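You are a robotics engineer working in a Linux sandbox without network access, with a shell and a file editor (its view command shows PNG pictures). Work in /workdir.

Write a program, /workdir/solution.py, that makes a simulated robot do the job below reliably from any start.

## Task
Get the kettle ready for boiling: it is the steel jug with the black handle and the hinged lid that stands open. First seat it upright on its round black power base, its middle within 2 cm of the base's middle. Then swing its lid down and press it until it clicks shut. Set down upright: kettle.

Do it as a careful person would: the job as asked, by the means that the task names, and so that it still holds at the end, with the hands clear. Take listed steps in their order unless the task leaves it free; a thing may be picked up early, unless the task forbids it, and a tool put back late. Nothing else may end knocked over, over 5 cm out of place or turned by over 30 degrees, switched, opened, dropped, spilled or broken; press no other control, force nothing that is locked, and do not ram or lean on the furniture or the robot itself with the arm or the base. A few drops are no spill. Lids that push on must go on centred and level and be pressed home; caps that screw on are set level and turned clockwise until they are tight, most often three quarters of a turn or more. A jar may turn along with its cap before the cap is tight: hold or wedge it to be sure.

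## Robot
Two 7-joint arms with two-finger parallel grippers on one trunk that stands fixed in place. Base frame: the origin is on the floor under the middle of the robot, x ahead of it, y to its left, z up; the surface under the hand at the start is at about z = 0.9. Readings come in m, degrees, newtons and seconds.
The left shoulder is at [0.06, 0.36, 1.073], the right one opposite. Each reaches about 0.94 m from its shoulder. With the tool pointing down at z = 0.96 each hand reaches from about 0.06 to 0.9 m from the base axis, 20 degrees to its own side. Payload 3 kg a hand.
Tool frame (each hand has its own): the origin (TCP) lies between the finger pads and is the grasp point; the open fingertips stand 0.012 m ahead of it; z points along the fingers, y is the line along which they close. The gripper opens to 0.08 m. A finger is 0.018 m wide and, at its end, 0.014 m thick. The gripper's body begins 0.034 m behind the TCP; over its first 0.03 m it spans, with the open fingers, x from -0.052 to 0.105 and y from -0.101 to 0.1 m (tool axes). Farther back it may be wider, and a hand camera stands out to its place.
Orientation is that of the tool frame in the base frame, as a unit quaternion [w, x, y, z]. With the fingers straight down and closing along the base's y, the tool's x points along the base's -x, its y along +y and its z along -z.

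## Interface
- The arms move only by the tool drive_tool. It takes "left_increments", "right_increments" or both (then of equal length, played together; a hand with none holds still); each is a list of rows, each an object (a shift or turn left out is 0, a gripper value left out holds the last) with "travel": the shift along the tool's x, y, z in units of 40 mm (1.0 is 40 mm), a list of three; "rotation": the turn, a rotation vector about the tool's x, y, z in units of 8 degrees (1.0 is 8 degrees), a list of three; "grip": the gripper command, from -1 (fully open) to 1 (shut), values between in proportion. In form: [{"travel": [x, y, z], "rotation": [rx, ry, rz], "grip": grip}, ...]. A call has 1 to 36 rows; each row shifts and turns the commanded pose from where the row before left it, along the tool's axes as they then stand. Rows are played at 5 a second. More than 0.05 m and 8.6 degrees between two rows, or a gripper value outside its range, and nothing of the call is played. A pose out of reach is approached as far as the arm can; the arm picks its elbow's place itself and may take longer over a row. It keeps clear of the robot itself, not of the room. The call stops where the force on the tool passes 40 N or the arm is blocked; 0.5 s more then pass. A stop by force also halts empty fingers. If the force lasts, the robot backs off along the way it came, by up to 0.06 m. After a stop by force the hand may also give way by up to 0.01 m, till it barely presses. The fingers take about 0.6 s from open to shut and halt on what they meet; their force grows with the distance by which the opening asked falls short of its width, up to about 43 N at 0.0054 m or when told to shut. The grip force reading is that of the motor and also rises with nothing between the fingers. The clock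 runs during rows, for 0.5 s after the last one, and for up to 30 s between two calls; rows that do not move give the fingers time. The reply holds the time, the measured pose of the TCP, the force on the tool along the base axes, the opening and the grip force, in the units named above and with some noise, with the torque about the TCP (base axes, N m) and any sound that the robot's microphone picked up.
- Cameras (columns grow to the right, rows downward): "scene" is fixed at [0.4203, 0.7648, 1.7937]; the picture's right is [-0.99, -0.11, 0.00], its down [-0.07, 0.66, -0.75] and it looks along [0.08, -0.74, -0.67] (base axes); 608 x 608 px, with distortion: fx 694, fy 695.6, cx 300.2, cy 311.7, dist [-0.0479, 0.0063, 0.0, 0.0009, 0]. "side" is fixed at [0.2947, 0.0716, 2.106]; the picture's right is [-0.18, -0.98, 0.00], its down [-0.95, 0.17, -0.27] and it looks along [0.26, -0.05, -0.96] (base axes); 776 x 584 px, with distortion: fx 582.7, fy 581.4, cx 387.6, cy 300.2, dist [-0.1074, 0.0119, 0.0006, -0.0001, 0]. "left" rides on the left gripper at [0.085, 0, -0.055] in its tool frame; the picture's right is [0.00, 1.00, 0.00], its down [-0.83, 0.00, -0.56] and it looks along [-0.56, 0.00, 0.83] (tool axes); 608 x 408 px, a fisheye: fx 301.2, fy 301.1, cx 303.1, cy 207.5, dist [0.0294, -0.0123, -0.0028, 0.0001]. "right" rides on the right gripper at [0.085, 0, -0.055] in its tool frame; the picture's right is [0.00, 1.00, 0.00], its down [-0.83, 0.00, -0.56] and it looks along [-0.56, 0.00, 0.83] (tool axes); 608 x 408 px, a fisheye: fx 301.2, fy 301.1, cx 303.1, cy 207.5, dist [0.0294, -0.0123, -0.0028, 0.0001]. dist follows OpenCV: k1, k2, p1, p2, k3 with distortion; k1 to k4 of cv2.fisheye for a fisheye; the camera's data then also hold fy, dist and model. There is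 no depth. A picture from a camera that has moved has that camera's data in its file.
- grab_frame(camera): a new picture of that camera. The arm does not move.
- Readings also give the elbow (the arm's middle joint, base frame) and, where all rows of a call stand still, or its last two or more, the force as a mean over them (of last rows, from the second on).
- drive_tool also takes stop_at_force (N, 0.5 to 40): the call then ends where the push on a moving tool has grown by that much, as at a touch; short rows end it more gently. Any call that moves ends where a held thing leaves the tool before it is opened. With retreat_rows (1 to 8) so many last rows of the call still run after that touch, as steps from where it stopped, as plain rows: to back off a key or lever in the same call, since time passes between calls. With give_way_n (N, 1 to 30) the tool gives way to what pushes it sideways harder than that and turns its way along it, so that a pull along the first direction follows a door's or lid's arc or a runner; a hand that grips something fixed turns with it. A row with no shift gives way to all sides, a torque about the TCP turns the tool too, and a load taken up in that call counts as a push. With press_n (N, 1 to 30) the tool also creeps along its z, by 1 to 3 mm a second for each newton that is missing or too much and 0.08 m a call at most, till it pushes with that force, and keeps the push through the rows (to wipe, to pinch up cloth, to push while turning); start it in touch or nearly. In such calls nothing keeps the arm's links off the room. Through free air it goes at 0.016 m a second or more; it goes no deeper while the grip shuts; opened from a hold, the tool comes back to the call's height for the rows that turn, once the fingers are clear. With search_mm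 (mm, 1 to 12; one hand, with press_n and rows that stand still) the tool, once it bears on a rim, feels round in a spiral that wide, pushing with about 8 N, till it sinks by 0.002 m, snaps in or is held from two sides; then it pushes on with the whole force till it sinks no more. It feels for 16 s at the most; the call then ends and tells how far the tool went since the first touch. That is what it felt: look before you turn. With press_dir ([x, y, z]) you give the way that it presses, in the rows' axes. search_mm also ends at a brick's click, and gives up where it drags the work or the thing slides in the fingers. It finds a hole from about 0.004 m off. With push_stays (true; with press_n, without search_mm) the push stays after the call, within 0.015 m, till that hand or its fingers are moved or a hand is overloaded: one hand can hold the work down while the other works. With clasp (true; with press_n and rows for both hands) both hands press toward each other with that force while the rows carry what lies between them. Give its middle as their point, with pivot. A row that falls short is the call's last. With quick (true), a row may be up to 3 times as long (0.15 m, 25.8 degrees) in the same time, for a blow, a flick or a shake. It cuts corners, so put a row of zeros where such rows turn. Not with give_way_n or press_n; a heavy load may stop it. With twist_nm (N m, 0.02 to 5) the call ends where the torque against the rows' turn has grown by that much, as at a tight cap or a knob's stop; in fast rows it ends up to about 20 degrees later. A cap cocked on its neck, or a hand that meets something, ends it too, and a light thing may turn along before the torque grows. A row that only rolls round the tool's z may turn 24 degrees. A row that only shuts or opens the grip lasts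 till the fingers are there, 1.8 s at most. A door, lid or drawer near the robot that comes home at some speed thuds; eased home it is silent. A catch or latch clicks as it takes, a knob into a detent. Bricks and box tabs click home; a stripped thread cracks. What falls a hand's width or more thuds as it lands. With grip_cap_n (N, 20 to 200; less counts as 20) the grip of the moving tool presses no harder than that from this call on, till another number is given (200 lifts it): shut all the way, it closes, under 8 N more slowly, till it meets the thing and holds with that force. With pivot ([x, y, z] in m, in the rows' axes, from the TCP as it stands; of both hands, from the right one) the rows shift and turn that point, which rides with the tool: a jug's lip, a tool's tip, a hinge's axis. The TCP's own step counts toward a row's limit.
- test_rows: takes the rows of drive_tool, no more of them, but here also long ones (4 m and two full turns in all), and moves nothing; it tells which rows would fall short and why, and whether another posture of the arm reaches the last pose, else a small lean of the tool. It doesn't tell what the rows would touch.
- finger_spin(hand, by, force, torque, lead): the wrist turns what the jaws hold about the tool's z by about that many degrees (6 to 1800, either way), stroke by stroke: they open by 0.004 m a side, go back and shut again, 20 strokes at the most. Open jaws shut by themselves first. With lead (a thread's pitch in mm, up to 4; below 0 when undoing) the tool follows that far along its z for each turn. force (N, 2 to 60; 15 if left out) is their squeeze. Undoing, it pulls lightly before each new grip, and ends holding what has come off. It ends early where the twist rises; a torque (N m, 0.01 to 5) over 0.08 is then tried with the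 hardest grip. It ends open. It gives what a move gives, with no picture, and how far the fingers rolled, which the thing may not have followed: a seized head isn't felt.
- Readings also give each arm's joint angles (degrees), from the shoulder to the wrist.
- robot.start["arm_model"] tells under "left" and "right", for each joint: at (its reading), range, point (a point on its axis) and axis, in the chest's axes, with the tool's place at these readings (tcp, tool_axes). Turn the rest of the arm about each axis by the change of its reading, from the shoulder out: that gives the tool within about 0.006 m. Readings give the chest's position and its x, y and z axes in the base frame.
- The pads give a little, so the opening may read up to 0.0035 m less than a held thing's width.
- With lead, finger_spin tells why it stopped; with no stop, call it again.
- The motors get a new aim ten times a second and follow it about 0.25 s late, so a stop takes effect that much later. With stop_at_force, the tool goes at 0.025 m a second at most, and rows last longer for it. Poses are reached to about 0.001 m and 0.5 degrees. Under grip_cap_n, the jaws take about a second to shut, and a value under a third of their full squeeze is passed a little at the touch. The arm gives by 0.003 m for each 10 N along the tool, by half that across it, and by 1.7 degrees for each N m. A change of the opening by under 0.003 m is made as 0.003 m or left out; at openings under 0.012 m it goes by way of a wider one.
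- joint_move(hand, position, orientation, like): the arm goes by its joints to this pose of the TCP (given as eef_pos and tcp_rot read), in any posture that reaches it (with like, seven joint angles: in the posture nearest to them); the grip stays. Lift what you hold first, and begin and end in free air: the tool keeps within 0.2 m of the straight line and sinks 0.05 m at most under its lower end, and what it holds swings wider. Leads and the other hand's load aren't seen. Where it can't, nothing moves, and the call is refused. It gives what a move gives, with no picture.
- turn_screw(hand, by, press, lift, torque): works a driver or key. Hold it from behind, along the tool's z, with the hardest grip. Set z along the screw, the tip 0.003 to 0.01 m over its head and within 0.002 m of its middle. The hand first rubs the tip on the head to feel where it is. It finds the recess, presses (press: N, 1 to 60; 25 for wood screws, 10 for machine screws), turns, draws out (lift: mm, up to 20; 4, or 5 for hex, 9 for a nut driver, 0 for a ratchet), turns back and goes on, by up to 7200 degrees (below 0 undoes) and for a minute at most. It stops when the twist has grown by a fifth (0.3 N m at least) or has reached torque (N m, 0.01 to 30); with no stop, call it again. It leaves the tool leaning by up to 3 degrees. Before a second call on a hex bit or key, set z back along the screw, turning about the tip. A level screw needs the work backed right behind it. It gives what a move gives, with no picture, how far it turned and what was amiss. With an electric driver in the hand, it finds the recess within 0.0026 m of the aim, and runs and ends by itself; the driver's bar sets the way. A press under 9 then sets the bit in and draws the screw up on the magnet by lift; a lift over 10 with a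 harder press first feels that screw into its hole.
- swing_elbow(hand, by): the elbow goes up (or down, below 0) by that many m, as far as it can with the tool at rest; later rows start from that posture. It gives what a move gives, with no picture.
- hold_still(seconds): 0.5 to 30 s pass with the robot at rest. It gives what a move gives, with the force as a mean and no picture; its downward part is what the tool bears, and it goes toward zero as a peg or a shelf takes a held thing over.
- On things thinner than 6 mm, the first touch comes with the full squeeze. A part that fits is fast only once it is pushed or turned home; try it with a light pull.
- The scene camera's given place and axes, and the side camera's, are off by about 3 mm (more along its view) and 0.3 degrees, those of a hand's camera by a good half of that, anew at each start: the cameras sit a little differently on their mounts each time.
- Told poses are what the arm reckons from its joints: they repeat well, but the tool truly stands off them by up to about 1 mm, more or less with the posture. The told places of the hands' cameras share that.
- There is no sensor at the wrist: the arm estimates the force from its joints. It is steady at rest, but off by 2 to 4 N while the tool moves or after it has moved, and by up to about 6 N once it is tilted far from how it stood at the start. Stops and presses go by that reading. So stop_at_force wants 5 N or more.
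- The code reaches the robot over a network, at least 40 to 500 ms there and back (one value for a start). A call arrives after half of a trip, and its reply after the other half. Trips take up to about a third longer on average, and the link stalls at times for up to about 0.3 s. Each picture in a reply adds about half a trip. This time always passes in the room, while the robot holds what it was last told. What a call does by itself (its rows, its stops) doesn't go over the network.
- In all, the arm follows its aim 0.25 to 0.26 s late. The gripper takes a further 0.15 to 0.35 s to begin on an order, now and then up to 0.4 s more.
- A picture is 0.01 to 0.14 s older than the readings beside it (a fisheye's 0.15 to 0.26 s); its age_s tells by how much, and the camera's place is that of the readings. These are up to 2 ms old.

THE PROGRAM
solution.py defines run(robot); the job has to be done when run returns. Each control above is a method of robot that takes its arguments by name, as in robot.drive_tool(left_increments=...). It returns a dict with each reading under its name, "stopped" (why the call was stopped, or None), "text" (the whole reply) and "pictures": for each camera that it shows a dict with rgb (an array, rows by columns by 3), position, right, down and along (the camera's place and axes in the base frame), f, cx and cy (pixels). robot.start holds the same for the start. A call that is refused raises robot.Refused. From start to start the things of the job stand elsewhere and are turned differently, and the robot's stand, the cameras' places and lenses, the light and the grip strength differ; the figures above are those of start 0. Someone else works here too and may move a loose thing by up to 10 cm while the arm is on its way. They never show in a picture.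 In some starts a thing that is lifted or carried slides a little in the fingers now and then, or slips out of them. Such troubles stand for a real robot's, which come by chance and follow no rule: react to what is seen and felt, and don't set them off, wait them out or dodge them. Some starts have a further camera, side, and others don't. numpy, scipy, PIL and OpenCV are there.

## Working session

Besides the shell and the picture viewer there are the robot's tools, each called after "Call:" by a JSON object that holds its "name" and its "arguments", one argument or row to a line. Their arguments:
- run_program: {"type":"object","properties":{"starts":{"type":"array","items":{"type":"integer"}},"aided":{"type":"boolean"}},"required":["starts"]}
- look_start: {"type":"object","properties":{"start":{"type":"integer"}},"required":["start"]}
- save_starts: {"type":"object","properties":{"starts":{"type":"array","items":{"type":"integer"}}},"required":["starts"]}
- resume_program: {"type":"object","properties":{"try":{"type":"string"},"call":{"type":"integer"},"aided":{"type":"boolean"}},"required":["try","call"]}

Start 0 reads:
t: 0.0
left_eef_pos: [0.4154, 0.3223, 1.3468]
left_tcp_rot: [0.0, 0.0, 1.0, 0.0]
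left_wrist_force: [0.0, 0.0, 0.0]
left_torque: [0.0, 0.0, 0.0]
left_grip_width: 0.0801
left_grasp_force: 0.1
left_joint angles: [-0.1, -30.2, 3.9, 107.2, 2.0, 102.9, 3.7]
left_elbow: [-0.0281, 0.354, 1.388]
right_eef_pos: [0.4624, -0.146, 1.3974]
right_tcp_rot: [0.0, 0.0, 1.0, -0.001]
right_wrist_force: [0.0, 0.0, 0.0]
right_torque: [0.0, 0.0, 0.0]
right_grip_width: 0.0801
right_grasp_force: 0.0
right_joint angles: [18.9, -8.8, 7.8, 79.1, 1.2, 109.6, 27.0]
right_elbow: [0.0871, -0.339, 1.3979]
chest position: [0.0002, 0.0001, 1.0728]
chest axes: [[1.0, -0.0002, 0.0], [0.0002, 1.0, 0.0], [0.0, 0.0, 1.0]]
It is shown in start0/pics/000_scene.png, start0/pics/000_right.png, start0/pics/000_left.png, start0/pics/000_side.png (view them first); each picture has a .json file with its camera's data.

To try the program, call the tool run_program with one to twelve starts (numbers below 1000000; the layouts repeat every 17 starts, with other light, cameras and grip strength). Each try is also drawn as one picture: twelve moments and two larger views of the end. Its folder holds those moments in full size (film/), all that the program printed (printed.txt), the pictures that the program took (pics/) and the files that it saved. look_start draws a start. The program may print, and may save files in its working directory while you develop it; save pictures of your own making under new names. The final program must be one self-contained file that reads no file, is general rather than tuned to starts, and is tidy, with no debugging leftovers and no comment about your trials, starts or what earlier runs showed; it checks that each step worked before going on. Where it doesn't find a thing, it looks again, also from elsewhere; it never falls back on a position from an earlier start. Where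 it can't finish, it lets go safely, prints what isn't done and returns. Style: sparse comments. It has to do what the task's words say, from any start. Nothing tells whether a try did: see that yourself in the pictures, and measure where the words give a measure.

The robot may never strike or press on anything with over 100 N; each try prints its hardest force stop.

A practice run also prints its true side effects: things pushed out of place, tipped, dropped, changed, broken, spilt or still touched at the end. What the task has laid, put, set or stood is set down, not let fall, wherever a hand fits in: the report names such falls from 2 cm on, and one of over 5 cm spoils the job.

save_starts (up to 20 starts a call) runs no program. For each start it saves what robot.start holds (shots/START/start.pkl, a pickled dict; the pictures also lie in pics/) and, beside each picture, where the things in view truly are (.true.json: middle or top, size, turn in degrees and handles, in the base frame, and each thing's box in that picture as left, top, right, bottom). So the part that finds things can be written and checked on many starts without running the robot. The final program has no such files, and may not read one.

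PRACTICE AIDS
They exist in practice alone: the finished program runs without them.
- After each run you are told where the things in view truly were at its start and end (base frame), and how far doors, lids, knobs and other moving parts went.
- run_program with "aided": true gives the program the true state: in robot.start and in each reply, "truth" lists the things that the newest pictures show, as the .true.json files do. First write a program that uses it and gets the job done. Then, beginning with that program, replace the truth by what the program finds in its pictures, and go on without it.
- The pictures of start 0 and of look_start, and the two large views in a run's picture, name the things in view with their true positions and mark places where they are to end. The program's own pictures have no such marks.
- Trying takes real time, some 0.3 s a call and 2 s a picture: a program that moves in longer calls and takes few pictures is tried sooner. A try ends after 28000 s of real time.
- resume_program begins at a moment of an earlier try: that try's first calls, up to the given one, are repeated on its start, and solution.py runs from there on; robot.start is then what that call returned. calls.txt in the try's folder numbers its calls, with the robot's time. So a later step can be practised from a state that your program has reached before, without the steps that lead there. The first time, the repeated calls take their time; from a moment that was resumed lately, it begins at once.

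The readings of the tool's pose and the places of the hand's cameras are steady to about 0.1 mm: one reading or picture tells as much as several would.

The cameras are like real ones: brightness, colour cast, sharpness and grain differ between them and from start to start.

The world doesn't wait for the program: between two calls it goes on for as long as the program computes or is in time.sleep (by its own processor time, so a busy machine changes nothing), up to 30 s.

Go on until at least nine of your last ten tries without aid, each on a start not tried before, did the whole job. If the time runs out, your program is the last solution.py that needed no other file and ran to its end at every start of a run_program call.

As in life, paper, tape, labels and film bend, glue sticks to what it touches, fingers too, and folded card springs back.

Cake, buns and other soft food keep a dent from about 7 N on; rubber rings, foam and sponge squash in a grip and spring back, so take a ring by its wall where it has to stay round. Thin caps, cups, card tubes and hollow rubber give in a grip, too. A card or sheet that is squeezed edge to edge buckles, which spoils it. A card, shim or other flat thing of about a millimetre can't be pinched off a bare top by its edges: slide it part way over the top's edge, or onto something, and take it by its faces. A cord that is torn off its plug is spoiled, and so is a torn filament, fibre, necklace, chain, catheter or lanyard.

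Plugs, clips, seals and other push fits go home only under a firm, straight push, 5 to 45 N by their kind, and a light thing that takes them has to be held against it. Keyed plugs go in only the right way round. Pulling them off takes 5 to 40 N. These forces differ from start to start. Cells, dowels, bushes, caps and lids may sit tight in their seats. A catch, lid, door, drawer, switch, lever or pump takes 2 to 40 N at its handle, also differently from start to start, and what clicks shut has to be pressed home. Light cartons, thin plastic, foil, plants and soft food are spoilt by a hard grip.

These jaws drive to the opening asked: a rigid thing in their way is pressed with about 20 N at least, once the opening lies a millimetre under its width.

```bash
cd /workdir; ls -laR . | head -60; cat start0/pics/*.json; nproc; free -g; python3 -c "import cv2,numpy,scipy;print(cv2.__version__,numpy.__version__,scipy.__version__)"; python3 --version
```

```text
.:
total 16
drwxr-xr-x  4 agent agent 4096 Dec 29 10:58 .
drwxr-xr-x 22 root  root  4096 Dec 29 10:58 ..
drwxr-xr-x  2 agent agent 4096 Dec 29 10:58 pics
drwxr-xr-x  3 agent agent 4096 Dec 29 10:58 start0

./pics:
total 8
drwxr-xr-x 2 agent agent 4096 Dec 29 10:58 .
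drwxr-xr-x 4 agent agent 4096 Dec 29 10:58 ..

./start0:
total 12
drwxr-xr-x 3 agent agent 4096 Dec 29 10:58 .
drwxr-xr-x 4 agent agent 4096 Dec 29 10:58 ..
drwxr-xr-x 2 agent agent 4096 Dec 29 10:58 pics

./start0/pics:
total 1920
drwxr-xr-x 2 agent agent   4096 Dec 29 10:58 .
drwxr-xr-x 3 agent agent   4096 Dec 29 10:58 ..
-rw-r--r-- 1 agent agent    273 Jan  1  1970 000_left.json
-rw-r--r-- 1 agent agent 365061 Jan  1  1970 000_left.png
-rw-r--r-- 1 agent agent    273 Jan  1  1970 000_right.json
-rw-r--r-- 1 agent agent 357139 Jan  1  1970 000_right.png
-rw-r--r-- 1 agent agent    273 Jan  1  1970 000_scene.json
-rw-r--r-- 1 agent agent 538603 Jan  1  1970 000_scene.png
-rw-r--r-- 1 agent agent    277 Jan  1  1970 000_side.json
-rw-r--r-- 1 agent agent 669898 Jan  1  1970 000_side.png
{"position": [0.3309, 0.3222, 1.402], "right": [0.0006, 1.0, -0.0001], "down": [0.8254, -0.0005, 0.5646], "along": [0.5646, -0.0005, -0.8254], "f": 301.2, "cx": 303.1, "cy": 207.5, "fy": 301.1, "dist": [0.0294, -0.0123, -0.0028, 0.0001], "model": "fisheye", "age_s": 0.216}{"position": [0.3771, -0.145, 1.4519], "right": [0.0002, 1.0, -0.0014], "down": [0.8257, 0.0006, 0.5642], "along": [0.5642, -0.0012, -0.8257], "f": 301.2, "cx": 303.1, "cy": 207.5, "fy": 301.1, "dist": [0.0294, -0.0123, -0.0028, 0.0001], "model": "fisheye", "age_s": 0.221}{"position": [0.4203, 0.7648, 1.7937], "right": [-0.9942, -0.1079, 0.0], "down": [-0.0718, 0.6612, -0.7468], "along": [0.0806, -0.7424, -0.665], "f": 694.0, "cx": 300.2, "cy": 311.7, "fy": 695.6, "dist": [-0.0479, 0.0063, 0.0, 0.0009, 0], "model": "radial", "age_s": 0.034}{"position": [0.2947, 0.0716, 2.106], "right": [-0.1806, -0.9836, 0.0], "down": [-0.9479, 0.1741, -0.2668], "along": [0.2624, -0.0482, -0.9638], "f": 582.7, "cx": 387.6, "cy": 300.2,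 "fy": 581.4, "dist": [-0.1074, 0.0119, 0.0006, -0.0001, 0], "model": "radial", "age_s": 0.023}2
               total        used        free      shared  buff/cache   available
Mem:               3           0           3           0           0           3
Swap:              0           0           0
4.12.0 2.3.5 1.16.1
Python 3.13.15
```

View /workdir/start0/pics/000_scene.png

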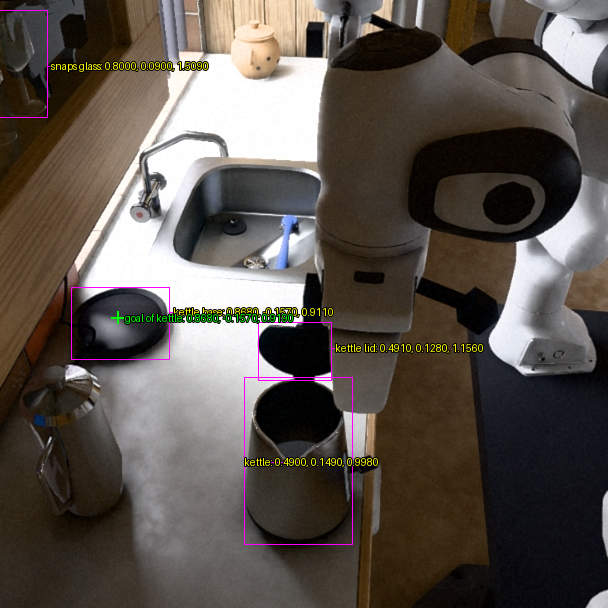

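View /workdir/start0/pics/000_right.png

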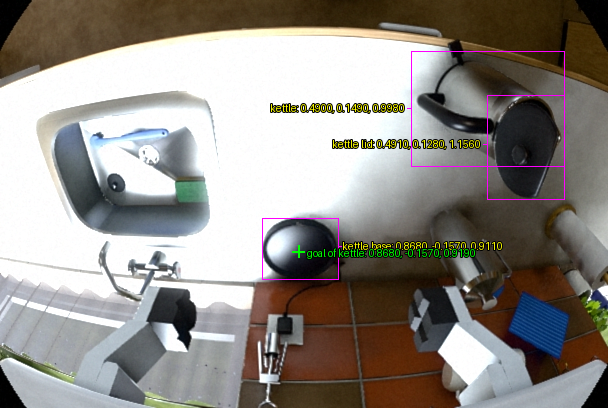

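View /workdir/start0/pics/000_left.png

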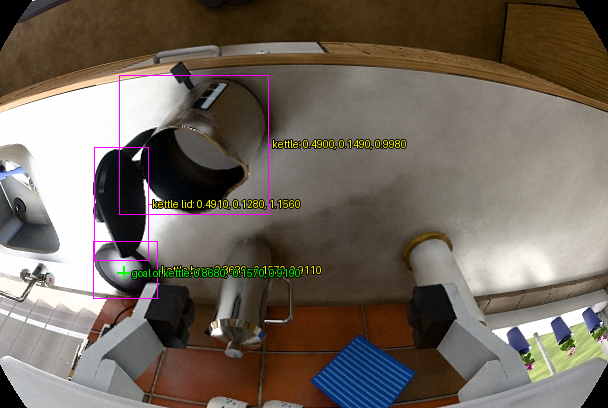

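View /workdir/start0/pics/000_side.png

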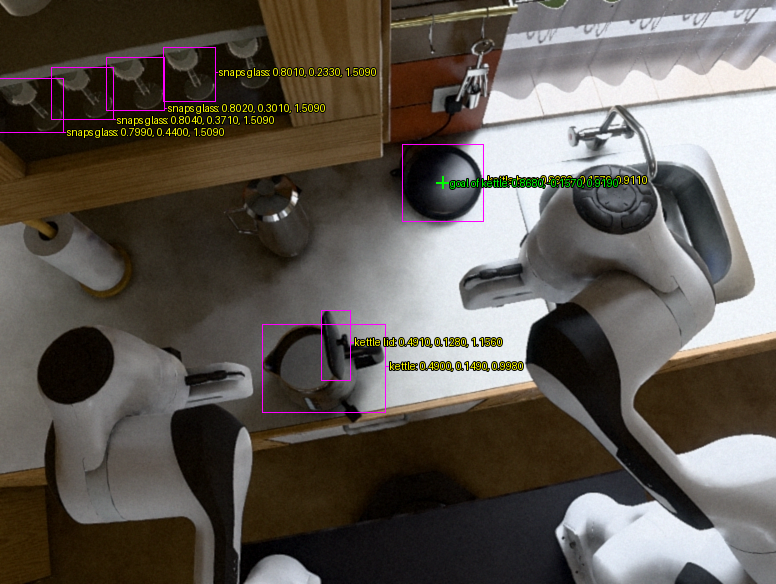

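Call:
{"name": "save_starts", "arguments": {
  "starts": [0,1,2,3,4,5,6,7,8,9,10,11,12,13,14,15,16]
}}

```text
shots/0: start.pkl, pics/000_scene.true.json, pics/000_right.true.json, pics/000_left.true.json, pics/000_side.true.json
shots/1: start.pkl, pics/000_scene.true.json, pics/000_right.true.json, pics/000_left.true.json, pics/000_side.true.json
shots/2: start.pkl, pics/000_scene.true.json, pics/000_right.true.json, pics/000_left.true.json, pics/000_side.true.json
shots/3: start.pkl, pics/000_scene.true.json, pics/000_right.true.json, pics/000_left.true.json, pics/000_side.true.json
shots/4: start.pkl, pics/000_scene.true.json, pics/000_right.true.json, pics/000_left.true.json, pics/000_side.true.json
shots/5: start.pkl, pics/000_scene.true.json, pics/000_right.true.json, pics/000_left.true.json, pics/000_side.true.json
shots/6: start.pkl, pics/000_scene.true.json, pics/000_right.true.json, pics/000_left.true.json, pics/000_side.true.json
shots/7: start.pkl, pics/000_scene.true.json, pics/000_right.true.json, pics/000_left.true.json, pics/000_side.true.json
shots/8: start.pkl, pics/000_scene.true.json, pics/000_right.true.json, pics/000_left.true.json, pics/000_side.true.json
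shots/9: start.pkl, pics/000_scene.true.json, pics/000_right.true.json, pics/000_left.true.json, pics/000_side.true.json
shots/10: start.pkl, pics/000_scene.true.json, pics/000_right.true.json, pics/000_left.true.json, pics/000_side.true.json
shots/11: start.pkl, pics/000_scene.true.json, pics/000_right.true.json, pics/000_left.true.json, pics/000_side.true.json
shots/12: start.pkl, pics/000_scene.true.json, pics/000_right.true.json, pics/000_left.true.json, pics/000_side.true.json
shots/13: start.pkl, pics/000_scene.true.json, pics/000_right.true.json, pics/000_left.true.json, pics/000_side.true.json
shots/14: start.pkl, pics/000_scene.true.json, pics/000_right.true.json, pics/000_left.true.json, pics/000_side.true.json
shots/15: start.pkl, pics/000_scene.true.json, pics/000_right.true.json, pics/000_left.true.json, pics/000_side.true.json
shots/16: start.pkl, pics/000_scene.true.json, pics/000_right.true.json, pics/000_left.true.json, pics/000_side.true.json
```

```bash
cd /workdir; ls shots/0 shots/0/pics; cat shots/0/pics/000_right.true.json; echo; cat shots/0/pics/000_side.true.json; python3 -c "
import pickle
d=pickle.load(open('shots/0/start.pkl','rb'))
for k,v in d.items():
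    if k=='pictures':
        for c,p in v.items(): print(c,{a:(b if a!='rgb' else b.shape) for a,b in p.items()})
    else: print(k,repr(v))
"
```

```text
shots/0:
pics
start.pkl

shots/0/pics:
000_left.json
000_left.png
000_left.true.json
000_right.json
000_right.png
000_right.true.json
000_scene.json
000_scene.png
000_scene.true.json
000_side.json
000_side.png
000_side.true.json
{"time_s": 0.0, "things": [{"name": "kettle", "centre": [0.49, 0.149, 0.998], "size": [0.219, 0.156, 0.196], "yaw": -90.0, "tilt": 0, "foot_top_z": [0.9, 1.096], "handles": [[0.49, 0.056, 1.013]], "box": [411, 51, 564, 166]}, {"name": "kettle base", "centre": [0.868, -0.157, 0.911], "size": [0.179, 0.179, 0.023], "yaw": -132.0, "tilt": 0, "foot_top_z": [0.9, 0.923], "box": [262, 218, 338, 279]}, {"name": "kettle lid", "centre": [0.491, 0.128, 1.156], "handles": [[0.49, 0.106, 1.176]], "moves": "turns", "axis": [1.0, 0.0, 0.0], "pivot": [0.49, 0.119, 1.099], "now": 82.0, "shut_open": [0.0, 82.0], "box": [487, 95, 564, 199]}, {"name": "snaps glass", "centre": [0.802, 0.301, 1.509], "size": [0.042, 0.043, 0.1], "yaw": -90.0, "tilt": 0, "foot_top_z": [1.459, 1.559]}, {"name": "snaps glass", "centre": [0.804, 0.371, 1.509], "size": [0.042, 0.043, 0.1], "yaw": -87.0, "tilt": 0, "foot_top_z": [1.459, 1.559]}, {"name": "snaps glass", "centre": [0.8, 0.09, 1.509], "size": [0.042, 0.043, 0.1], "yaw": -92.0, "tilt": 0, "foot_top_z": [1.459, 1.559]}, {"name": "snaps glass", "centre": [0.801, 0.233, 1.509], "size": [0.042, 0.043, 0.1], "yaw": -84.0, "tilt": 0, "foot_top_z": [1.459, 1.559]}, {"name": "snaps glass", "centre": [0.799, 0.44, 1.509], "size": [0.042, 0.043, 0.1], "yaw": -98.0, "tilt": 0, "foot_top_z": [1.459, 1.559]}]}
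{"time_s": 0.0, "things": [{"name": "kettle", "centre": [0.49, 0.149, 0.998], "size": [0.219, 0.156, 0.196], "yaw": -90.0, "tilt": 0, "foot_top_z": [0.9, 1.096], "handles": [[0.49, 0.056, 1.013]], "box": [262, 324, 385, 412]}, {"name": "kettle base", "centre": [0.868, -0.157, 0.911], "size": [0.179, 0.179, 0.023], "yaw": -132.0, "tilt": 0, "foot_top_z": [0.9, 0.923], "box": [402, 144, 483, 221]}, {"name": "kettle lid", "centre": [0.491, 0.128, 1.156], "handles": [[0.49, 0.106, 1.176]], "moves": "turns", "axis": [1.0, 0.0, 0.0], "pivot": [0.49, 0.119, 1.099], "now": 82.0, "shut_open": [0.0, 82.0], "box": [321, 310, 350, 380]}, {"name": "snaps glass", "centre": [0.802, 0.301, 1.509], "size": [0.042, 0.043, 0.1], "yaw": -90.0, "tilt": 0, "foot_top_z": [1.459, 1.559], "box": [106, 57, 164, 110]}, {"name": "snaps glass", "centre": [0.804, 0.371, 1.509], "size": [0.042, 0.043, 0.1], "yaw": -87.0, "tilt": 0, "foot_top_z": [1.459, 1.559], "box": [51, 67, 113, 119]}, {"name": "snaps glass", "centre": [0.8, 0.09, 1.509], "size": [0.042, 0.043, 0.1], "yaw": -92.0, "tilt": 0, "foot_top_z": [1.459, 1.559]}, {"name": "snaps glass", "centre": [0.801, 0.233, 1.509], "size": [0.042, 0.043, 0.1], "yaw": -84.0, "tilt": 0, "foot_top_z": [1.459, 1.559], "box": [163, 47, 215, 101]}, {"name": "snaps glass", "centre": [0.799, 0.44, 1.509], "size": [0.042, 0.043, 0.1], "yaw": -98.0, "tilt": 0, "foot_top_z": [1.459, 1.559], "box": [-6, 78, 63, 132]}]}stopped None
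text 't: 0.0\nleft_eef_pos: [0.4154, 0.3223, 1.3468]\nleft_tcp_rot: [0.0, 0.0, 1.0, 0.0]\nleft_wrist_force: [0.0, 0.0, 0.0]\nleft_torque: [0.0, 0.0, 0.0]\nleft_grip_width: 0.0801\nleft_grasp_force: 0.1\nleft_joint angles: [-0.1, -30.2, 3.9, 107.2, 2.0, 102.9, 3.7]\nleft_elbow: [-0.0281, 0.354, 1.388]\nright_eef_pos: [0.4624, -0.146, 1.3974]\nright_tcp_rot: [0.0, 0.0, 1.0, -0.001]\nright_wrist_force: [0.0, 0.0, 0.0]\nright_torque: [0.0, 0.0, 0.0]\nright_grip_width: 0.0801\nright_grasp_force: 0.0\nright_joint angles: [18.9, -8.8, 7.8, 79.1, 1.2, 109.6, 27.0]\nright_elbow: [0.0871, -0.339, 1.3979]\nchest position: [0.0002, 0.0001, 1.0728]\nchest axes: [[1.0, -0.0002, 0.0], [0.0002, 1.0, 0.0], [0.0, 0.0, 1.0]]'
t 0.0
left_eef_pos [0.4154, 0.3223, 1.3468]
left_tcp_rot [0.0, 0.0, 1.0, 0.0]
left_wrist_force [0.0, 0.0, 0.0]
left_torque [0.0, 0.0, 0.0]
left_grip_width 0.0801
left_grasp_force 0.1
left_joint angles [-0.1, -30.2, 3.9, 107.2, 2.0, 102.9, 3.7]
left_elbow [-0.0281, 0.354, 1.388]
right_eef_pos [0.4624, -0.146, 1.3974]
right_tcp_rot [0.0, 0.0, 1.0, -0.001]
right_wrist_force [0.0, 0.0, 0.0]
right_torque [0.0, 0.0, 0.0]
right_grip_width 0.0801
right_grasp_force 0.0
right_joint angles [18.9, -8.8, 7.8, 79.1, 1.2, 109.6, 27.0]
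right_elbow [0.0871, -0.339, 1.3979]
chest position [0.0002, 0.0001, 1.0728]
chest axes [[1.0, -0.0002, 0.0], [0.0002, 1.0, 0.0], [0.0, 0.0, 1.0]]
scene {'position': array([0.4203, 0.7648, 1.7937]), 'right': array([-0.9942, -0.1079,  0.    ]), 'down': array([-0.0718,  0.6612, -0.7468]), 'along': array([ 0.0806, -0.7424, -0.665 ]), 'f': 694.0, 'cx': 300.2, 'cy': 311.7, 'fy': 695.6, 'dist': array([-0.0479,  0.0063,  0.    ,  0.0009,  0.    ]), 'model': 'radial', 'age_s': 0.034, 'rgb': (608, 608, 3)}
right {'position': array([ 0.3771, -0.145 ,  1.4519]), 'right': array([ 2.0e-04,  1.0e+00, -1.4e-03]), 'down': array([8.257e-01, 6.000e-04, 5.642e-01]), 'along': array([ 0.5642, -0.0012, -0.8257]), 'f': 301.2, 'cx': 303.1, 'cy': 207.5, 'fy': 301.1, 'dist': array([ 0.0294, -0.0123, -0.0028,  0.0001]), 'model': 'fisheye', 'age_s': 0.221, 'rgb': (408, 608, 3)}
left {'position': array([0.3309, 0.3222, 1.402 ]), 'right': array([ 6.e-04,  1.e+00, -1.e-04]), 'down': array([ 8.254e-01, -5.000e-04,  5.646e-01]), 'along': array([ 5.646e-01, -5.000e-04, -8.254e-01]), 'f': 301.2, 'cx': 303.1, 'cy': 207.5, 'fy': 301.1, 'dist': array([ 0.0294, -0.0123, -0.0028,  0.0001]), 'model': 'fisheye', 'age_s': 0.216, 'rgb': (408, 608, 3)}
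side {'position': array([0.2947, 0.0716, 2.106 ]), 'right': array([-0.1806, -0.9836,  0.    ]), 'down': array([-0.9479,  0.1741, -0.2668]), 'along': array([ 0.2624, -0.0482, -0.9638]), 'f': 582.7, 'cx': 387.6, 'cy': 300.2, 'fy': 581.4, 'dist': array([-1.074e-01,  1.190e-02,  6.000e-04, -1.000e-04,  0.000e+00]), 'model': 'radial', 'age_s': 0.023, 'rgb': (584, 776, 3)}
arm_model {'left': {'at': [-0.06, -30.16, 3.89, 107.18, 1.99, 102.88, 3.72], 'range': [[-164.0, 164.0], [-99.0, 99.0], [-164.0, 164.0], [6.0, 174.0], [-164.0, 164.0], [-33.0, 179.0], [-209.0, 119.0]], 'point': [[0.06, 0.36, 0.0], [0.06, 0.36, 0.0], [-0.0987, 0.3598, 0.2732], [-0.0276, 0.3543, 0.3146], [0.3273, 0.3282, 0.4808], [0.3273, 0.3282, 0.4808], [0.4152, 0.3224, 0.3738]], 'axis': [[0.0, 0.0, -1.0], [-0.0011, 1.0, 0.0], [0.5024, 0.0006, -0.8647], [0.0575, 0.9978, 0.0341], [-0.9726, 0.0637, -0.2235], [0.0653, 0.9979, 0.0001], [-0.0006, -0.0001, 1.0]], 'slides': [False, False, False, False, False, False, False], 'tcp': [0.4153, 0.3225, 0.2738], 'tool_axes': [[-1.0, 0.0004, -0.0006], [0.0004, 1.0, 0.0001], [0.0006, 0.0001, -1.0]]}, 'right': {'at': [18.88, -8.78, 7.8, 79.11, 1.2, 109.6, 27.0], 'range': [[-164.0, 164.0], [-99.0, 99.0], [-164.0, 164.0], [6.0, 174.0], [-164.0, 164.0], [-33.0, 179.0], [-209.0, 119.0]], 'point': [[0.06, -0.36, 0.0], [0.06, -0.36, 0.0], [0.0144, -0.3756, 0.3123], [0.0872, -0.3389, 0.3248], [0.384, -0.1855, 0.5312], [0.384, -0.1855, 0.5312], [0.4625, -0.1457, 0.4242]], 'axis': [[0.0, 0.0, 1.0], [-0.3236, 0.9462, 0.0], [-0.1444, -0.0494, 0.9883], [-0.4474, 0.8941, -0.0207], [0.8394, 0.4278, 0.3353], [-0.4538, 0.8911, -0.001], [0.0002, -0.001, -1.0]], 'slides': [False, False, False, False, False, False, False], 'tcp': [0.4625, -0.1458, 0.3242], 'tool_axes': [[-1.0, 0.0002, -0.0002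], [0.0002, 1.0, -0.001], [0.0002, -0.001, -1.0]]}}
```

```bash
cd /workdir; cat > summ.py <<'E'
import pickle,json,glob,sys
import numpy as np
for s in map(int,sys.argv[1:]):
    d=pickle.load(open(f'shots/{s}/start.pkl','rb'))
    T={}
    for f in glob.glob(f'shots/{s}/pics/*.true.json'):
        for t in json.load(open(f))['things']: T[t['name']]=t
    print(s,list(d['pictures']),d['left_eef_pos'],d['right_eef_pos'],d['chest position'],d['left_tcp_rot'],d['right_tcp_rot'], d['pictures']['scene']['position'])
    for n,t in T.items():
        if 'kettle' in n: print('    ',{k:v for k,v in t.items() if k!='box'})
    print('    ',[n for n in T if 'kettle' not in n])
E
python3 summ.py $(seq 0 16)
```

```text
0 ['scene', 'right', 'left', 'side'] [0.4154, 0.3223, 1.3468] [0.4624, -0.146, 1.3974] [0.0002, 0.0001, 1.0728] [0.0, 0.0, 1.0, 0.0] [0.0, 0.0, 1.0, -0.001] [0.4203 0.7648 1.7937]
     {'name': 'kettle', 'centre': [0.49, 0.149, 0.998], 'size': [0.219, 0.156, 0.196], 'yaw': -90.0, 'tilt': 0, 'foot_top_z': [0.9, 1.096], 'handles': [[0.49, 0.056, 1.013]]}
     {'name': 'kettle base', 'centre': [0.868, -0.157, 0.911], 'size': [0.179, 0.179, 0.023], 'yaw': -132.0, 'tilt': 0, 'foot_top_z': [0.9, 0.923]}
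     {'name': 'kettle lid', 'centre': [0.491, 0.128, 1.156], 'handles': [[0.49, 0.106, 1.176]], 'moves': 'turns', 'axis': [1.0, 0.0, 0.0], 'pivot': [0.49, 0.119, 1.099], 'now': 82.0, 'shut_open': [0.0, 82.0]}
     ['snaps glass']
1 ['scene', 'right', 'left', 'side'] [0.466, 0.1357, 1.3695] [0.4221, -0.2393, 1.3736] [0.0001, -0.0, 1.073] [0.0, 0.0, 1.0, 0.0] [-0.001, 0.0, 1.0, 0.0] [0.5247 0.5184 1.7707]
     {'name': 'kettle', 'centre': [0.702, -0.012, 0.998], 'size': [0.219, 0.156, 0.196], 'yaw': -90.0, 'tilt': 0, 'foot_top_z': [0.9, 1.096], 'handles': [[0.702, -0.106, 1.013]]}
     {'name': 'kettle base', 'centre': [0.833, -0.274, 0.911], 'size': [0.179, 0.179, 0.023], 'yaw': 117.0, 'tilt': 0, 'foot_top_z': [0.9, 0.923]}
     {'name': 'kettle lid', 'centre': [0.703, -0.034, 1.156], 'handles': [[0.702, -0.055, 1.176]], 'moves': 'turns', 'axis': [1.0, 0.0, 0.0], 'pivot': [0.702, -0.043, 1.099], 'now': 82.0, 'shut_open': [0.0, 82.0]}
     ['snaps glass']
2 ['scene', 'right', 'left', 'side'] [0.4826, 0.2207, 1.3528] [0.5249, -0.2019, 1.3518] [-0.0001, -0.0001, 1.0731] [0.0, 0.0, 1.0, 0.0] [0.0, 0.001, 1.0, 0.0] [ 1.0349 -0.4711  1.9106]
     {'name': 'kettle', 'centre': [0.581, 0.047, 0.998], 'size': [0.219, 0.156, 0.196], 'yaw': -90.0, 'tilt': 0, 'foot_top_z': [0.9, 1.096], 'handles': [[0.581, -0.046, 1.013]]}
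     {'name': 'kettle base', 'centre': [0.756, -0.286, 0.911], 'size': [0.179, 0.179, 0.023], 'yaw': -124.0, 'tilt': 0, 'foot_top_z': [0.9, 0.923]}
     {'name': 'kettle lid', 'centre': [0.582, 0.026, 1.156], 'handles': [[0.581, 0.004, 1.176]], 'moves': 'turns', 'axis': [1.0, 0.0, 0.0], 'pivot': [0.581, 0.017, 1.099], 'now': 82.0, 'shut_open': [0.0, 82.0]}
     ['vacuum jug stopper', 'seventh sliding hook', 'last sliding hook', 'corkscrew', 'sixth sliding hook']
3 ['scene', 'right', 'left', 'side'] [0.4667, 0.2995, 1.3908] [0.4067, -0.0589, 1.3777] [0.0001, -0.0001, 1.0729] [0.001, 0.0, 1.0, 0.0] [0.0, 0.001, 1.0, 0.001] [0.2792 0.6567 1.7583]
     {'name': 'kettle', 'centre': [0.621, 0.251, 0.998], 'size': [0.219, 0.156, 0.196], 'yaw': -90.0, 'tilt': 0, 'foot_top_z': [0.9, 1.096], 'handles': [[0.621, 0.158, 1.013]]}
     {'name': 'kettle base', 'centre': [0.614, -0.233, 0.911], 'size': [0.179, 0.179, 0.023], 'yaw': 154.0, 'tilt': 0, 'foot_top_z': [0.9, 0.923]}
     {'name': 'kettle lid', 'centre': [0.622, 0.23, 1.156], 'handles': [[0.621, 0.208, 1.176]], 'moves': 'turns', 'axis': [1.0, 0.0, 0.0], 'pivot': [0.621, 0.221, 1.099], 'now': 82.0, 'shut_open': [0.0, 82.0]}
     ['glass cupboard door']
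4 ['scene', 'right', 'left', 'side'] [0.4541, 0.3056, 1.3767] [0.4788, -0.0799, 1.3412] [-0.0, 0.0001, 1.0729] [0.001, 0.0, 1.0, 0.0] [0.0, 0.0, 1.0, 0.001] [0.4784 0.8007 1.7196]
     {'name': 'kettle', 'centre': [0.621, 0.232, 0.998], 'size': [0.219, 0.156, 0.196], 'yaw': -90.0, 'tilt': 0, 'foot_top_z': [0.9, 1.096], 'handles': [[0.621, 0.138, 1.013]]}
     {'name': 'kettle base', 'centre': [0.951, -0.149, 0.911], 'size': [0.179, 0.179, 0.023], 'yaw': 19.0, 'tilt': 0, 'foot_top_z': [0.9, 0.923]}
     {'name': 'kettle lid', 'centre': [0.622, 0.21, 1.156], 'handles': [[0.621, 0.189, 1.176]], 'moves': 'turns', 'axis': [1.0, 0.0, 0.0], 'pivot': [0.621, 0.201, 1.099], 'now': 82.0, 'shut_open': [0.0, 82.0]}
     ['snaps glass']
5 ['scene', 'right', 'left', 'side'] [0.4033, 0.077, 1.3831] [0.526, -0.3895, 1.3366] [0.0, 0.0001, 1.073] [0.001, 0.0, 1.0, 0.0] [0.0, 0.0, 1.0, 0.0] [ 1.013  -0.5431  1.8774]
     {'name': 'kettle', 'centre': [0.463, -0.171, 0.998], 'size': [0.219, 0.156, 0.196], 'yaw': -90.0, 'tilt': 0, 'foot_top_z': [0.9, 1.096], 'handles': [[0.463, -0.264, 1.013]]}
     {'name': 'kettle base', 'centre': [0.851, -0.107, 0.911], 'size': [0.179, 0.179, 0.023], 'yaw': -144.0, 'tilt': 0, 'foot_top_z': [0.9, 0.923]}
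     {'name': 'kettle lid', 'centre': [0.464, -0.192, 1.156], 'handles': [[0.463, -0.214, 1.176]], 'moves': 'turns', 'axis': [1.0, 0.0, 0.0], 'pivot': [0.463, -0.201, 1.099], 'now': 82.0, 'shut_open': [0.0, 82.0]}
     ['last sliding hook', 'corkscrew', 'right corkscrew wing']
6 ['scene', 'right', 'left', 'side'] [0.4689, 0.2524, 1.3842] [0.4678, -0.1293, 1.3153] [0.0, -0.0, 1.073] [0.0, 0.001, 1.0, 0.0] [0.0, 0.0, 1.0, 0.0] [0.1788 0.8791 2.0938]
     {'name': 'kettle', 'centre': [0.402, 0.092, 0.998], 'size': [0.219, 0.156, 0.196], 'yaw': -90.0, 'tilt': 0, 'foot_top_z': [0.9, 1.096], 'handles': [[0.402, -0.001, 1.013]]}
     {'name': 'kettle base', 'centre': [0.847, -0.173, 0.911], 'size': [0.179, 0.179, 0.023], 'yaw': -92.0, 'tilt': 0, 'foot_top_z': [0.9, 0.923]}
     {'name': 'kettle lid', 'centre': [0.403, 0.071, 1.156], 'handles': [[0.402, 0.05, 1.176]], 'moves': 'turns', 'axis': [1.0, 0.0, 0.0], 'pivot': [0.402, 0.062, 1.099], 'now': 82.0, 'shut_open': [0.0, 82.0]}
     ['snaps glass', 'vacuum jug stopper', 'glass cupboard door', 'water glass', 'seventh sliding hook', 'pot holder ring', 'fifth sliding hook']
7 ['scene', 'right', 'left', 'side'] [0.5141, 0.3566, 1.3406] [0.3331, -0.0447, 1.4118] [-0.0, -0.0001, 1.0731] [0.0, 0.0, 1.0, 0.0] [0.0, 0.0, 1.0, 0.0] [-0.0646  0.5377  2.1693]
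     {'name': 'kettle', 'centre': [0.522, 0.22, 0.998], 'size': [0.219, 0.156, 0.196], 'yaw': -90.0, 'tilt': 0, 'foot_top_z': [0.9, 1.096], 'handles': [[0.522, 0.126, 1.013]]}
     {'name': 'kettle base', 'centre': [0.813, -0.07, 0.911], 'size': [0.179, 0.179, 0.023], 'yaw': 90.0, 'tilt': 0, 'foot_top_z': [0.9, 0.923]}
     {'name': 'kettle lid', 'centre': [0.523, 0.198, 1.156], 'handles': [[0.522, 0.177, 1.176]], 'moves': 'turns', 'axis': [1.0, 0.0, 0.0], 'pivot': [0.522, 0.189, 1.099], 'now': 82.0, 'shut_open': [0.0, 82.0]}
     ['snaps glass', 'vacuum jug stopper', 'beer glass', 'mug']
8 ['scene', 'right', 'left', 'side'] [0.5025, 0.149, 1.3518] [0.4205, -0.2417, 1.3716] [0.0001, -0.0, 1.0727] [0.0, 0.0, 1.0, 0.0] [0.0, 0.001, 1.0, 0.0] [ 0.8771 -0.587   1.9205]
     {'name': 'kettle', 'centre': [0.443, -0.014, 0.998], 'size': [0.219, 0.156, 0.196], 'yaw': -90.0, 'tilt': 0, 'foot_top_z': [0.9, 1.096], 'handles': [[0.443, -0.107, 1.013]]}
     {'name': 'kettle base', 'centre': [0.725, -0.298, 0.911], 'size': [0.179, 0.179, 0.023], 'yaw': 27.0, 'tilt': 0, 'foot_top_z': [0.9, 0.923]}
     {'name': 'kettle lid', 'centre': [0.444, -0.035, 1.156], 'handles': [[0.443, -0.056, 1.176]], 'moves': 'turns', 'axis': [1.0, 0.0, 0.0], 'pivot': [0.443, -0.044, 1.099], 'now': 82.0, 'shut_open': [0.0, 82.0]}
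     ['snaps glass', 'vacuum jug stopper', 'glass cupboard door']
9 ['scene', 'right', 'left', 'side'] [0.406, 0.2655, 1.3955] [0.4683, -0.1258, 1.3864] [0.0002, -0.0001, 1.0729] [0.002, 0.001, 1.0, 0.0] [0.001, 0.0, 1.0, 0.001] [0.4423 0.6818 1.7973]
     {'name': 'kettle', 'centre': [0.49, 0.125, 0.998], 'size': [0.219, 0.156, 0.196], 'yaw': -90.0, 'tilt': 0, 'foot_top_z': [0.9, 1.096], 'handles': [[0.49, 0.031, 1.013]]}
     {'name': 'kettle base', 'centre': [0.736, -0.041, 0.911], 'size': [0.179, 0.179, 0.023], 'yaw': 14.0, 'tilt': 0, 'foot_top_z': [0.9, 0.923]}
     {'name': 'kettle lid', 'centre': [0.491, 0.103, 1.156], 'handles': [[0.49, 0.082, 1.176]], 'moves': 'turns', 'axis': [1.0, 0.0, 0.0], 'pivot': [0.49, 0.094, 1.099], 'now': 82.0, 'shut_open': [0.0, 82.0]}
     ['snaps glass', 'glass cupboard door']
10 ['scene', 'right', 'left', 'side'] [0.4114, 0.4267, 1.3541] [0.4052, -0.0675, 1.3676] [0.0002, -0.0, 1.073] [-0.001, -0.001, 1.0, 0.0] [-0.001, 0.0, 1.0, 0.0] [0.5517 0.786  1.7949]
     {'name': 'kettle', 'centre': [0.654, 0.286, 0.998], 'size': [0.219, 0.156, 0.196], 'yaw': -90.0, 'tilt': 0, 'foot_top_z': [0.9, 1.096], 'handles': [[0.654, 0.192, 1.013]]}
     {'name': 'kettle base', 'centre': [0.812, -0.065, 0.911], 'size': [0.179, 0.179, 0.023], 'yaw': -14.0, 'tilt': 0, 'foot_top_z': [0.9, 0.923]}
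     {'name': 'kettle lid', 'centre': [0.655, 0.264, 1.156], 'handles': [[0.654, 0.243, 1.176]], 'moves': 'turns', 'axis': [1.0, 0.0, 0.0], 'pivot': [0.654, 0.255, 1.099], 'now': 82.0, 'shut_open': [0.0, 82.0]}
     []
11 ['scene', 'right', 'left', 'side'] [0.3971, 0.2799, 1.3625] [0.4718, -0.1126, 1.3302] [-0.0001, -0.0001, 1.073] [-0.001, -0.002, 1.0, 0.0] [0.0, 0.0, 1.0, 0.0] [-0.2018  0.6603  1.9652]
     {'name': 'kettle', 'centre': [0.504, 0.14, 0.998], 'size': [0.219, 0.156, 0.196], 'yaw': -90.0, 'tilt': 0, 'foot_top_z': [0.9, 1.096], 'handles': [[0.504, 0.047, 1.013]]}
     {'name': 'kettle base', 'centre': [0.734, -0.235, 0.911], 'size': [0.179, 0.179, 0.023], 'yaw': -65.0, 'tilt': 0, 'foot_top_z': [0.9, 0.923]}
     {'name': 'kettle lid', 'centre': [0.505, 0.119, 1.156], 'handles': [[0.504, 0.097, 1.176]], 'moves': 'turns', 'axis': [1.0, 0.0, 0.0], 'pivot': [0.504, 0.11, 1.099], 'now': 82.0, 'shut_open': [0.0, 82.0]}
     ['snaps glass', 'vacuum jug stopper', 'beer glass', 'mug', 'seventh sliding hook', 'vacuum jug', 'last sliding hook']
12 ['scene', 'right', 'left', 'side'] [0.4101, 0.3612, 1.3261] [0.4075, -0.0486, 1.3644] [-0.0001, -0.0, 1.073] [0.0, -0.001, 1.0, 0.002] [0.0, 0.0, 1.0, 0.0] [0.3755 0.9372 2.0477]
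     {'name': 'kettle', 'centre': [0.575, 0.243, 0.998], 'size': [0.219, 0.156, 0.196], 'yaw': -90.0, 'tilt': 0, 'foot_top_z': [0.9, 1.096], 'handles': [[0.575, 0.149, 1.013]]}
     {'name': 'kettle base', 'centre': [0.72, -0.284, 0.911], 'size': [0.179, 0.179, 0.023], 'yaw': 178.0, 'tilt': 0, 'foot_top_z': [0.9, 0.923]}
     {'name': 'kettle lid', 'centre': [0.576, 0.221, 1.156], 'handles': [[0.575, 0.2, 1.176]], 'moves': 'turns', 'axis': [1.0, 0.0, 0.0], 'pivot': [0.575, 0.212, 1.099], 'now': 82.0, 'shut_open': [0.0, 82.0]}
     {'name': 'kettle switch', 'centre': [0.478, 0.219, 0.922], 'handles': [[0.474, 0.216, 0.926]], 'moves': 'turns', 'axis': [0.5, -0.87, 0.0], 'pivot': [0.512, 0.238, 0.922], 'now': 0.0, 'shut_open': [0.0, 14.0]}
     ['snaps glass']
13 ['scene', 'right', 'left', 'side'] [0.4106, 0.0037, 1.3371] [0.4262, -0.3104, 1.3188] [-0.0001, 0.0, 1.0729] [0.0, -0.001, 1.0, 0.001] [0.0, 0.0, 1.0, 0.0] [-0.0479 -0.5262  1.705 ]
     {'name': 'kettle', 'centre': [0.516, -0.165, 0.998], 'size': [0.219, 0.156, 0.196], 'yaw': -90.0, 'tilt': 0, 'foot_top_z': [0.9, 1.096], 'handles': [[0.516, -0.259, 1.013]]}
     {'name': 'kettle base', 'centre': [0.756, -0.301, 0.911], 'size': [0.179, 0.179, 0.023], 'yaw': 83.0, 'tilt': 0, 'foot_top_z': [0.9, 0.923]}
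     {'name': 'kettle lid', 'centre': [0.517, -0.187, 1.156], 'handles': [[0.516, -0.208, 1.176]], 'moves': 'turns', 'axis': [1.0, 0.0, 0.0], 'pivot': [0.516, -0.196, 1.099], 'now': 82.0, 'shut_open': [0.0, 82.0]}
     {'name': 'kettle switch', 'centre': [0.419, -0.189, 0.922], 'handles': [[0.415, -0.192, 0.926]], 'moves': 'turns', 'axis': [0.5, -0.87, 0.0], 'pivot': [0.453, -0.17, 0.922], 'now': 0.0, 'shut_open': [0.0, 14.0]}
     ['vacuum jug stopper']
14 ['scene', 'right', 'left', 'side'] [0.4661, 0.3192, 1.3688] [0.335, -0.0277, 1.405] [-0.0001, 0.0002, 1.073] [0.0, 0.0, 1.0, 0.0] [0.0, 0.0, 1.0, 0.0] [0.281  0.7509 1.6808]
     {'name': 'kettle', 'centre': [0.634, 0.205, 0.998], 'size': [0.219, 0.156, 0.196], 'yaw': -90.0, 'tilt': 0, 'foot_top_z': [0.9, 1.096], 'handles': [[0.634, 0.111, 1.013]]}
     {'name': 'kettle base', 'centre': [0.854, -0.004, 0.911], 'size': [0.179, 0.179, 0.023], 'yaw': -3.0, 'tilt': 0, 'foot_top_z': [0.9, 0.923]}
     {'name': 'kettle lid', 'centre': [0.635, 0.183, 1.156], 'handles': [[0.634, 0.162, 1.176]], 'moves': 'turns', 'axis': [1.0, 0.0, 0.0], 'pivot': [0.634, 0.174, 1.099], 'now': 82.0, 'shut_open': [0.0, 82.0]}
     ['snaps glass', 'vacuum jug stopper', 'glass cupboard door']
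15 ['scene', 'right', 'left', 'side'] [0.5051, 0.2998, 1.3573] [0.4035, -0.0756, 1.3683] [0.0, 0.0001, 1.0731] [0.0, 0.001, 1.0, 0.0] [0.0, 0.0, 1.0, 0.0] [0.1294 0.685  2.2001]
     {'name': 'kettle', 'centre': [0.505, 0.164, 0.998], 'size': [0.219, 0.156, 0.196], 'yaw': -90.0, 'tilt': 0, 'foot_top_z': [0.9, 1.096], 'handles': [[0.505, 0.07, 1.013]]}
     {'name': 'kettle base', 'centre': [0.877, -0.229, 0.916], 'size': [0.179, 0.179, 0.023], 'yaw': -13.0, 'tilt': 3, 'foot_top_z': [0.898, 0.934]}
     {'name': 'kettle lid', 'centre': [0.506, 0.142, 1.156], 'handles': [[0.505, 0.121, 1.176]], 'moves': 'turns', 'axis': [1.0, 0.0, 0.0], 'pivot': [0.505, 0.133, 1.099], 'now': 82.0, 'shut_open': [0.0, 82.0]}
     ['snaps glass', 'vacuum jug stopper']
16 ['scene', 'right', 'left', 'side'] [0.4093, 0.0275, 1.3743] [0.5079, -0.4576, 1.3223] [0.0001, 0.0001, 1.0731] [-0.001, 0.001, 1.0, 0.001] [-0.001, 0.0, 1.0, 0.0] [0.4591 0.4637 1.7042]
     {'name': 'kettle', 'centre': [0.503, -0.145, 0.998], 'size': [0.219, 0.156, 0.196], 'yaw': -90.0, 'tilt': 0, 'foot_top_z': [0.9, 1.096], 'handles': [[0.503, -0.238, 1.013]]}
     {'name': 'kettle base', 'centre': [0.792, -0.27, 0.911], 'size': [0.179, 0.179, 0.023], 'yaw': -91.0, 'tilt': 0, 'foot_top_z': [0.9, 0.923]}
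     {'name': 'kettle lid', 'centre': [0.504, -0.166, 1.156], 'handles': [[0.503, -0.188, 1.176]], 'moves': 'turns', 'axis': [1.0, 0.0, 0.0], 'pivot': [0.503, -0.175, 1.099], 'now': 82.0, 'shut_open': [0.0, 82.0]}
     ['snaps glass', 'last sliding hook', 'corkscrew', 'tap spout', 'right corkscrew wing', 'vacuum jug stopper', 'corkscrew frame', 'left corkscrew wing']
```

```bash
cd /workdir; cat > mont.py <<'E'
import sys,pickle,numpy as np,cv2
def mont(ims,cols,w,labels=None):
    out=[]
    h=max(int(i.shape[0]*w/i.shape[1]) for i in ims)
    for k,i in enumerate(ims):
        r=cv2.resize(i,(w,int(i.shape[0]*w/i.shape[1])),interpolation=cv2.INTER_AREA if w<i.shape[1] else cv2.INTER_CUBIC)
        c=np.zeros((h,w,3),np.uint8);c[:r.shape[0]]=r
        if labels: cv2.putText(c,str(labels[k]),(5,20),0,0.6,(0,255,0),2)
        out.append(c)
    while len(out)%cols: out.append(np.zeros_like(out[0]))
    return np.vstack([np.hstack(out[i:i+cols]) for i in range(0,len(out),cols)])
if __name__=='__main__':
    cam=sys.argv[1]; ss=list(map(int,sys.argv[4:]))
    ims=[pickle.load(open(f'shots/{s}/start.pkl','rb'))['pictures'][cam]['rgb'][...,::-1] for s in ss]
    cv2.imwrite(f'/tmp/m_{cam}.png',mont(ims,int(sys.argv[2]),int(sys.argv[3]),ss))
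E
python3 mont.py right 4 480 $(seq 1 16); python3 mont.py scene 4 450 $(seq 1 16); python3 mont.py side 4 480 $(seq 1 16);  python3 mont.py left 4 480 $(seq 1 16)
```

```text
(no output)
```

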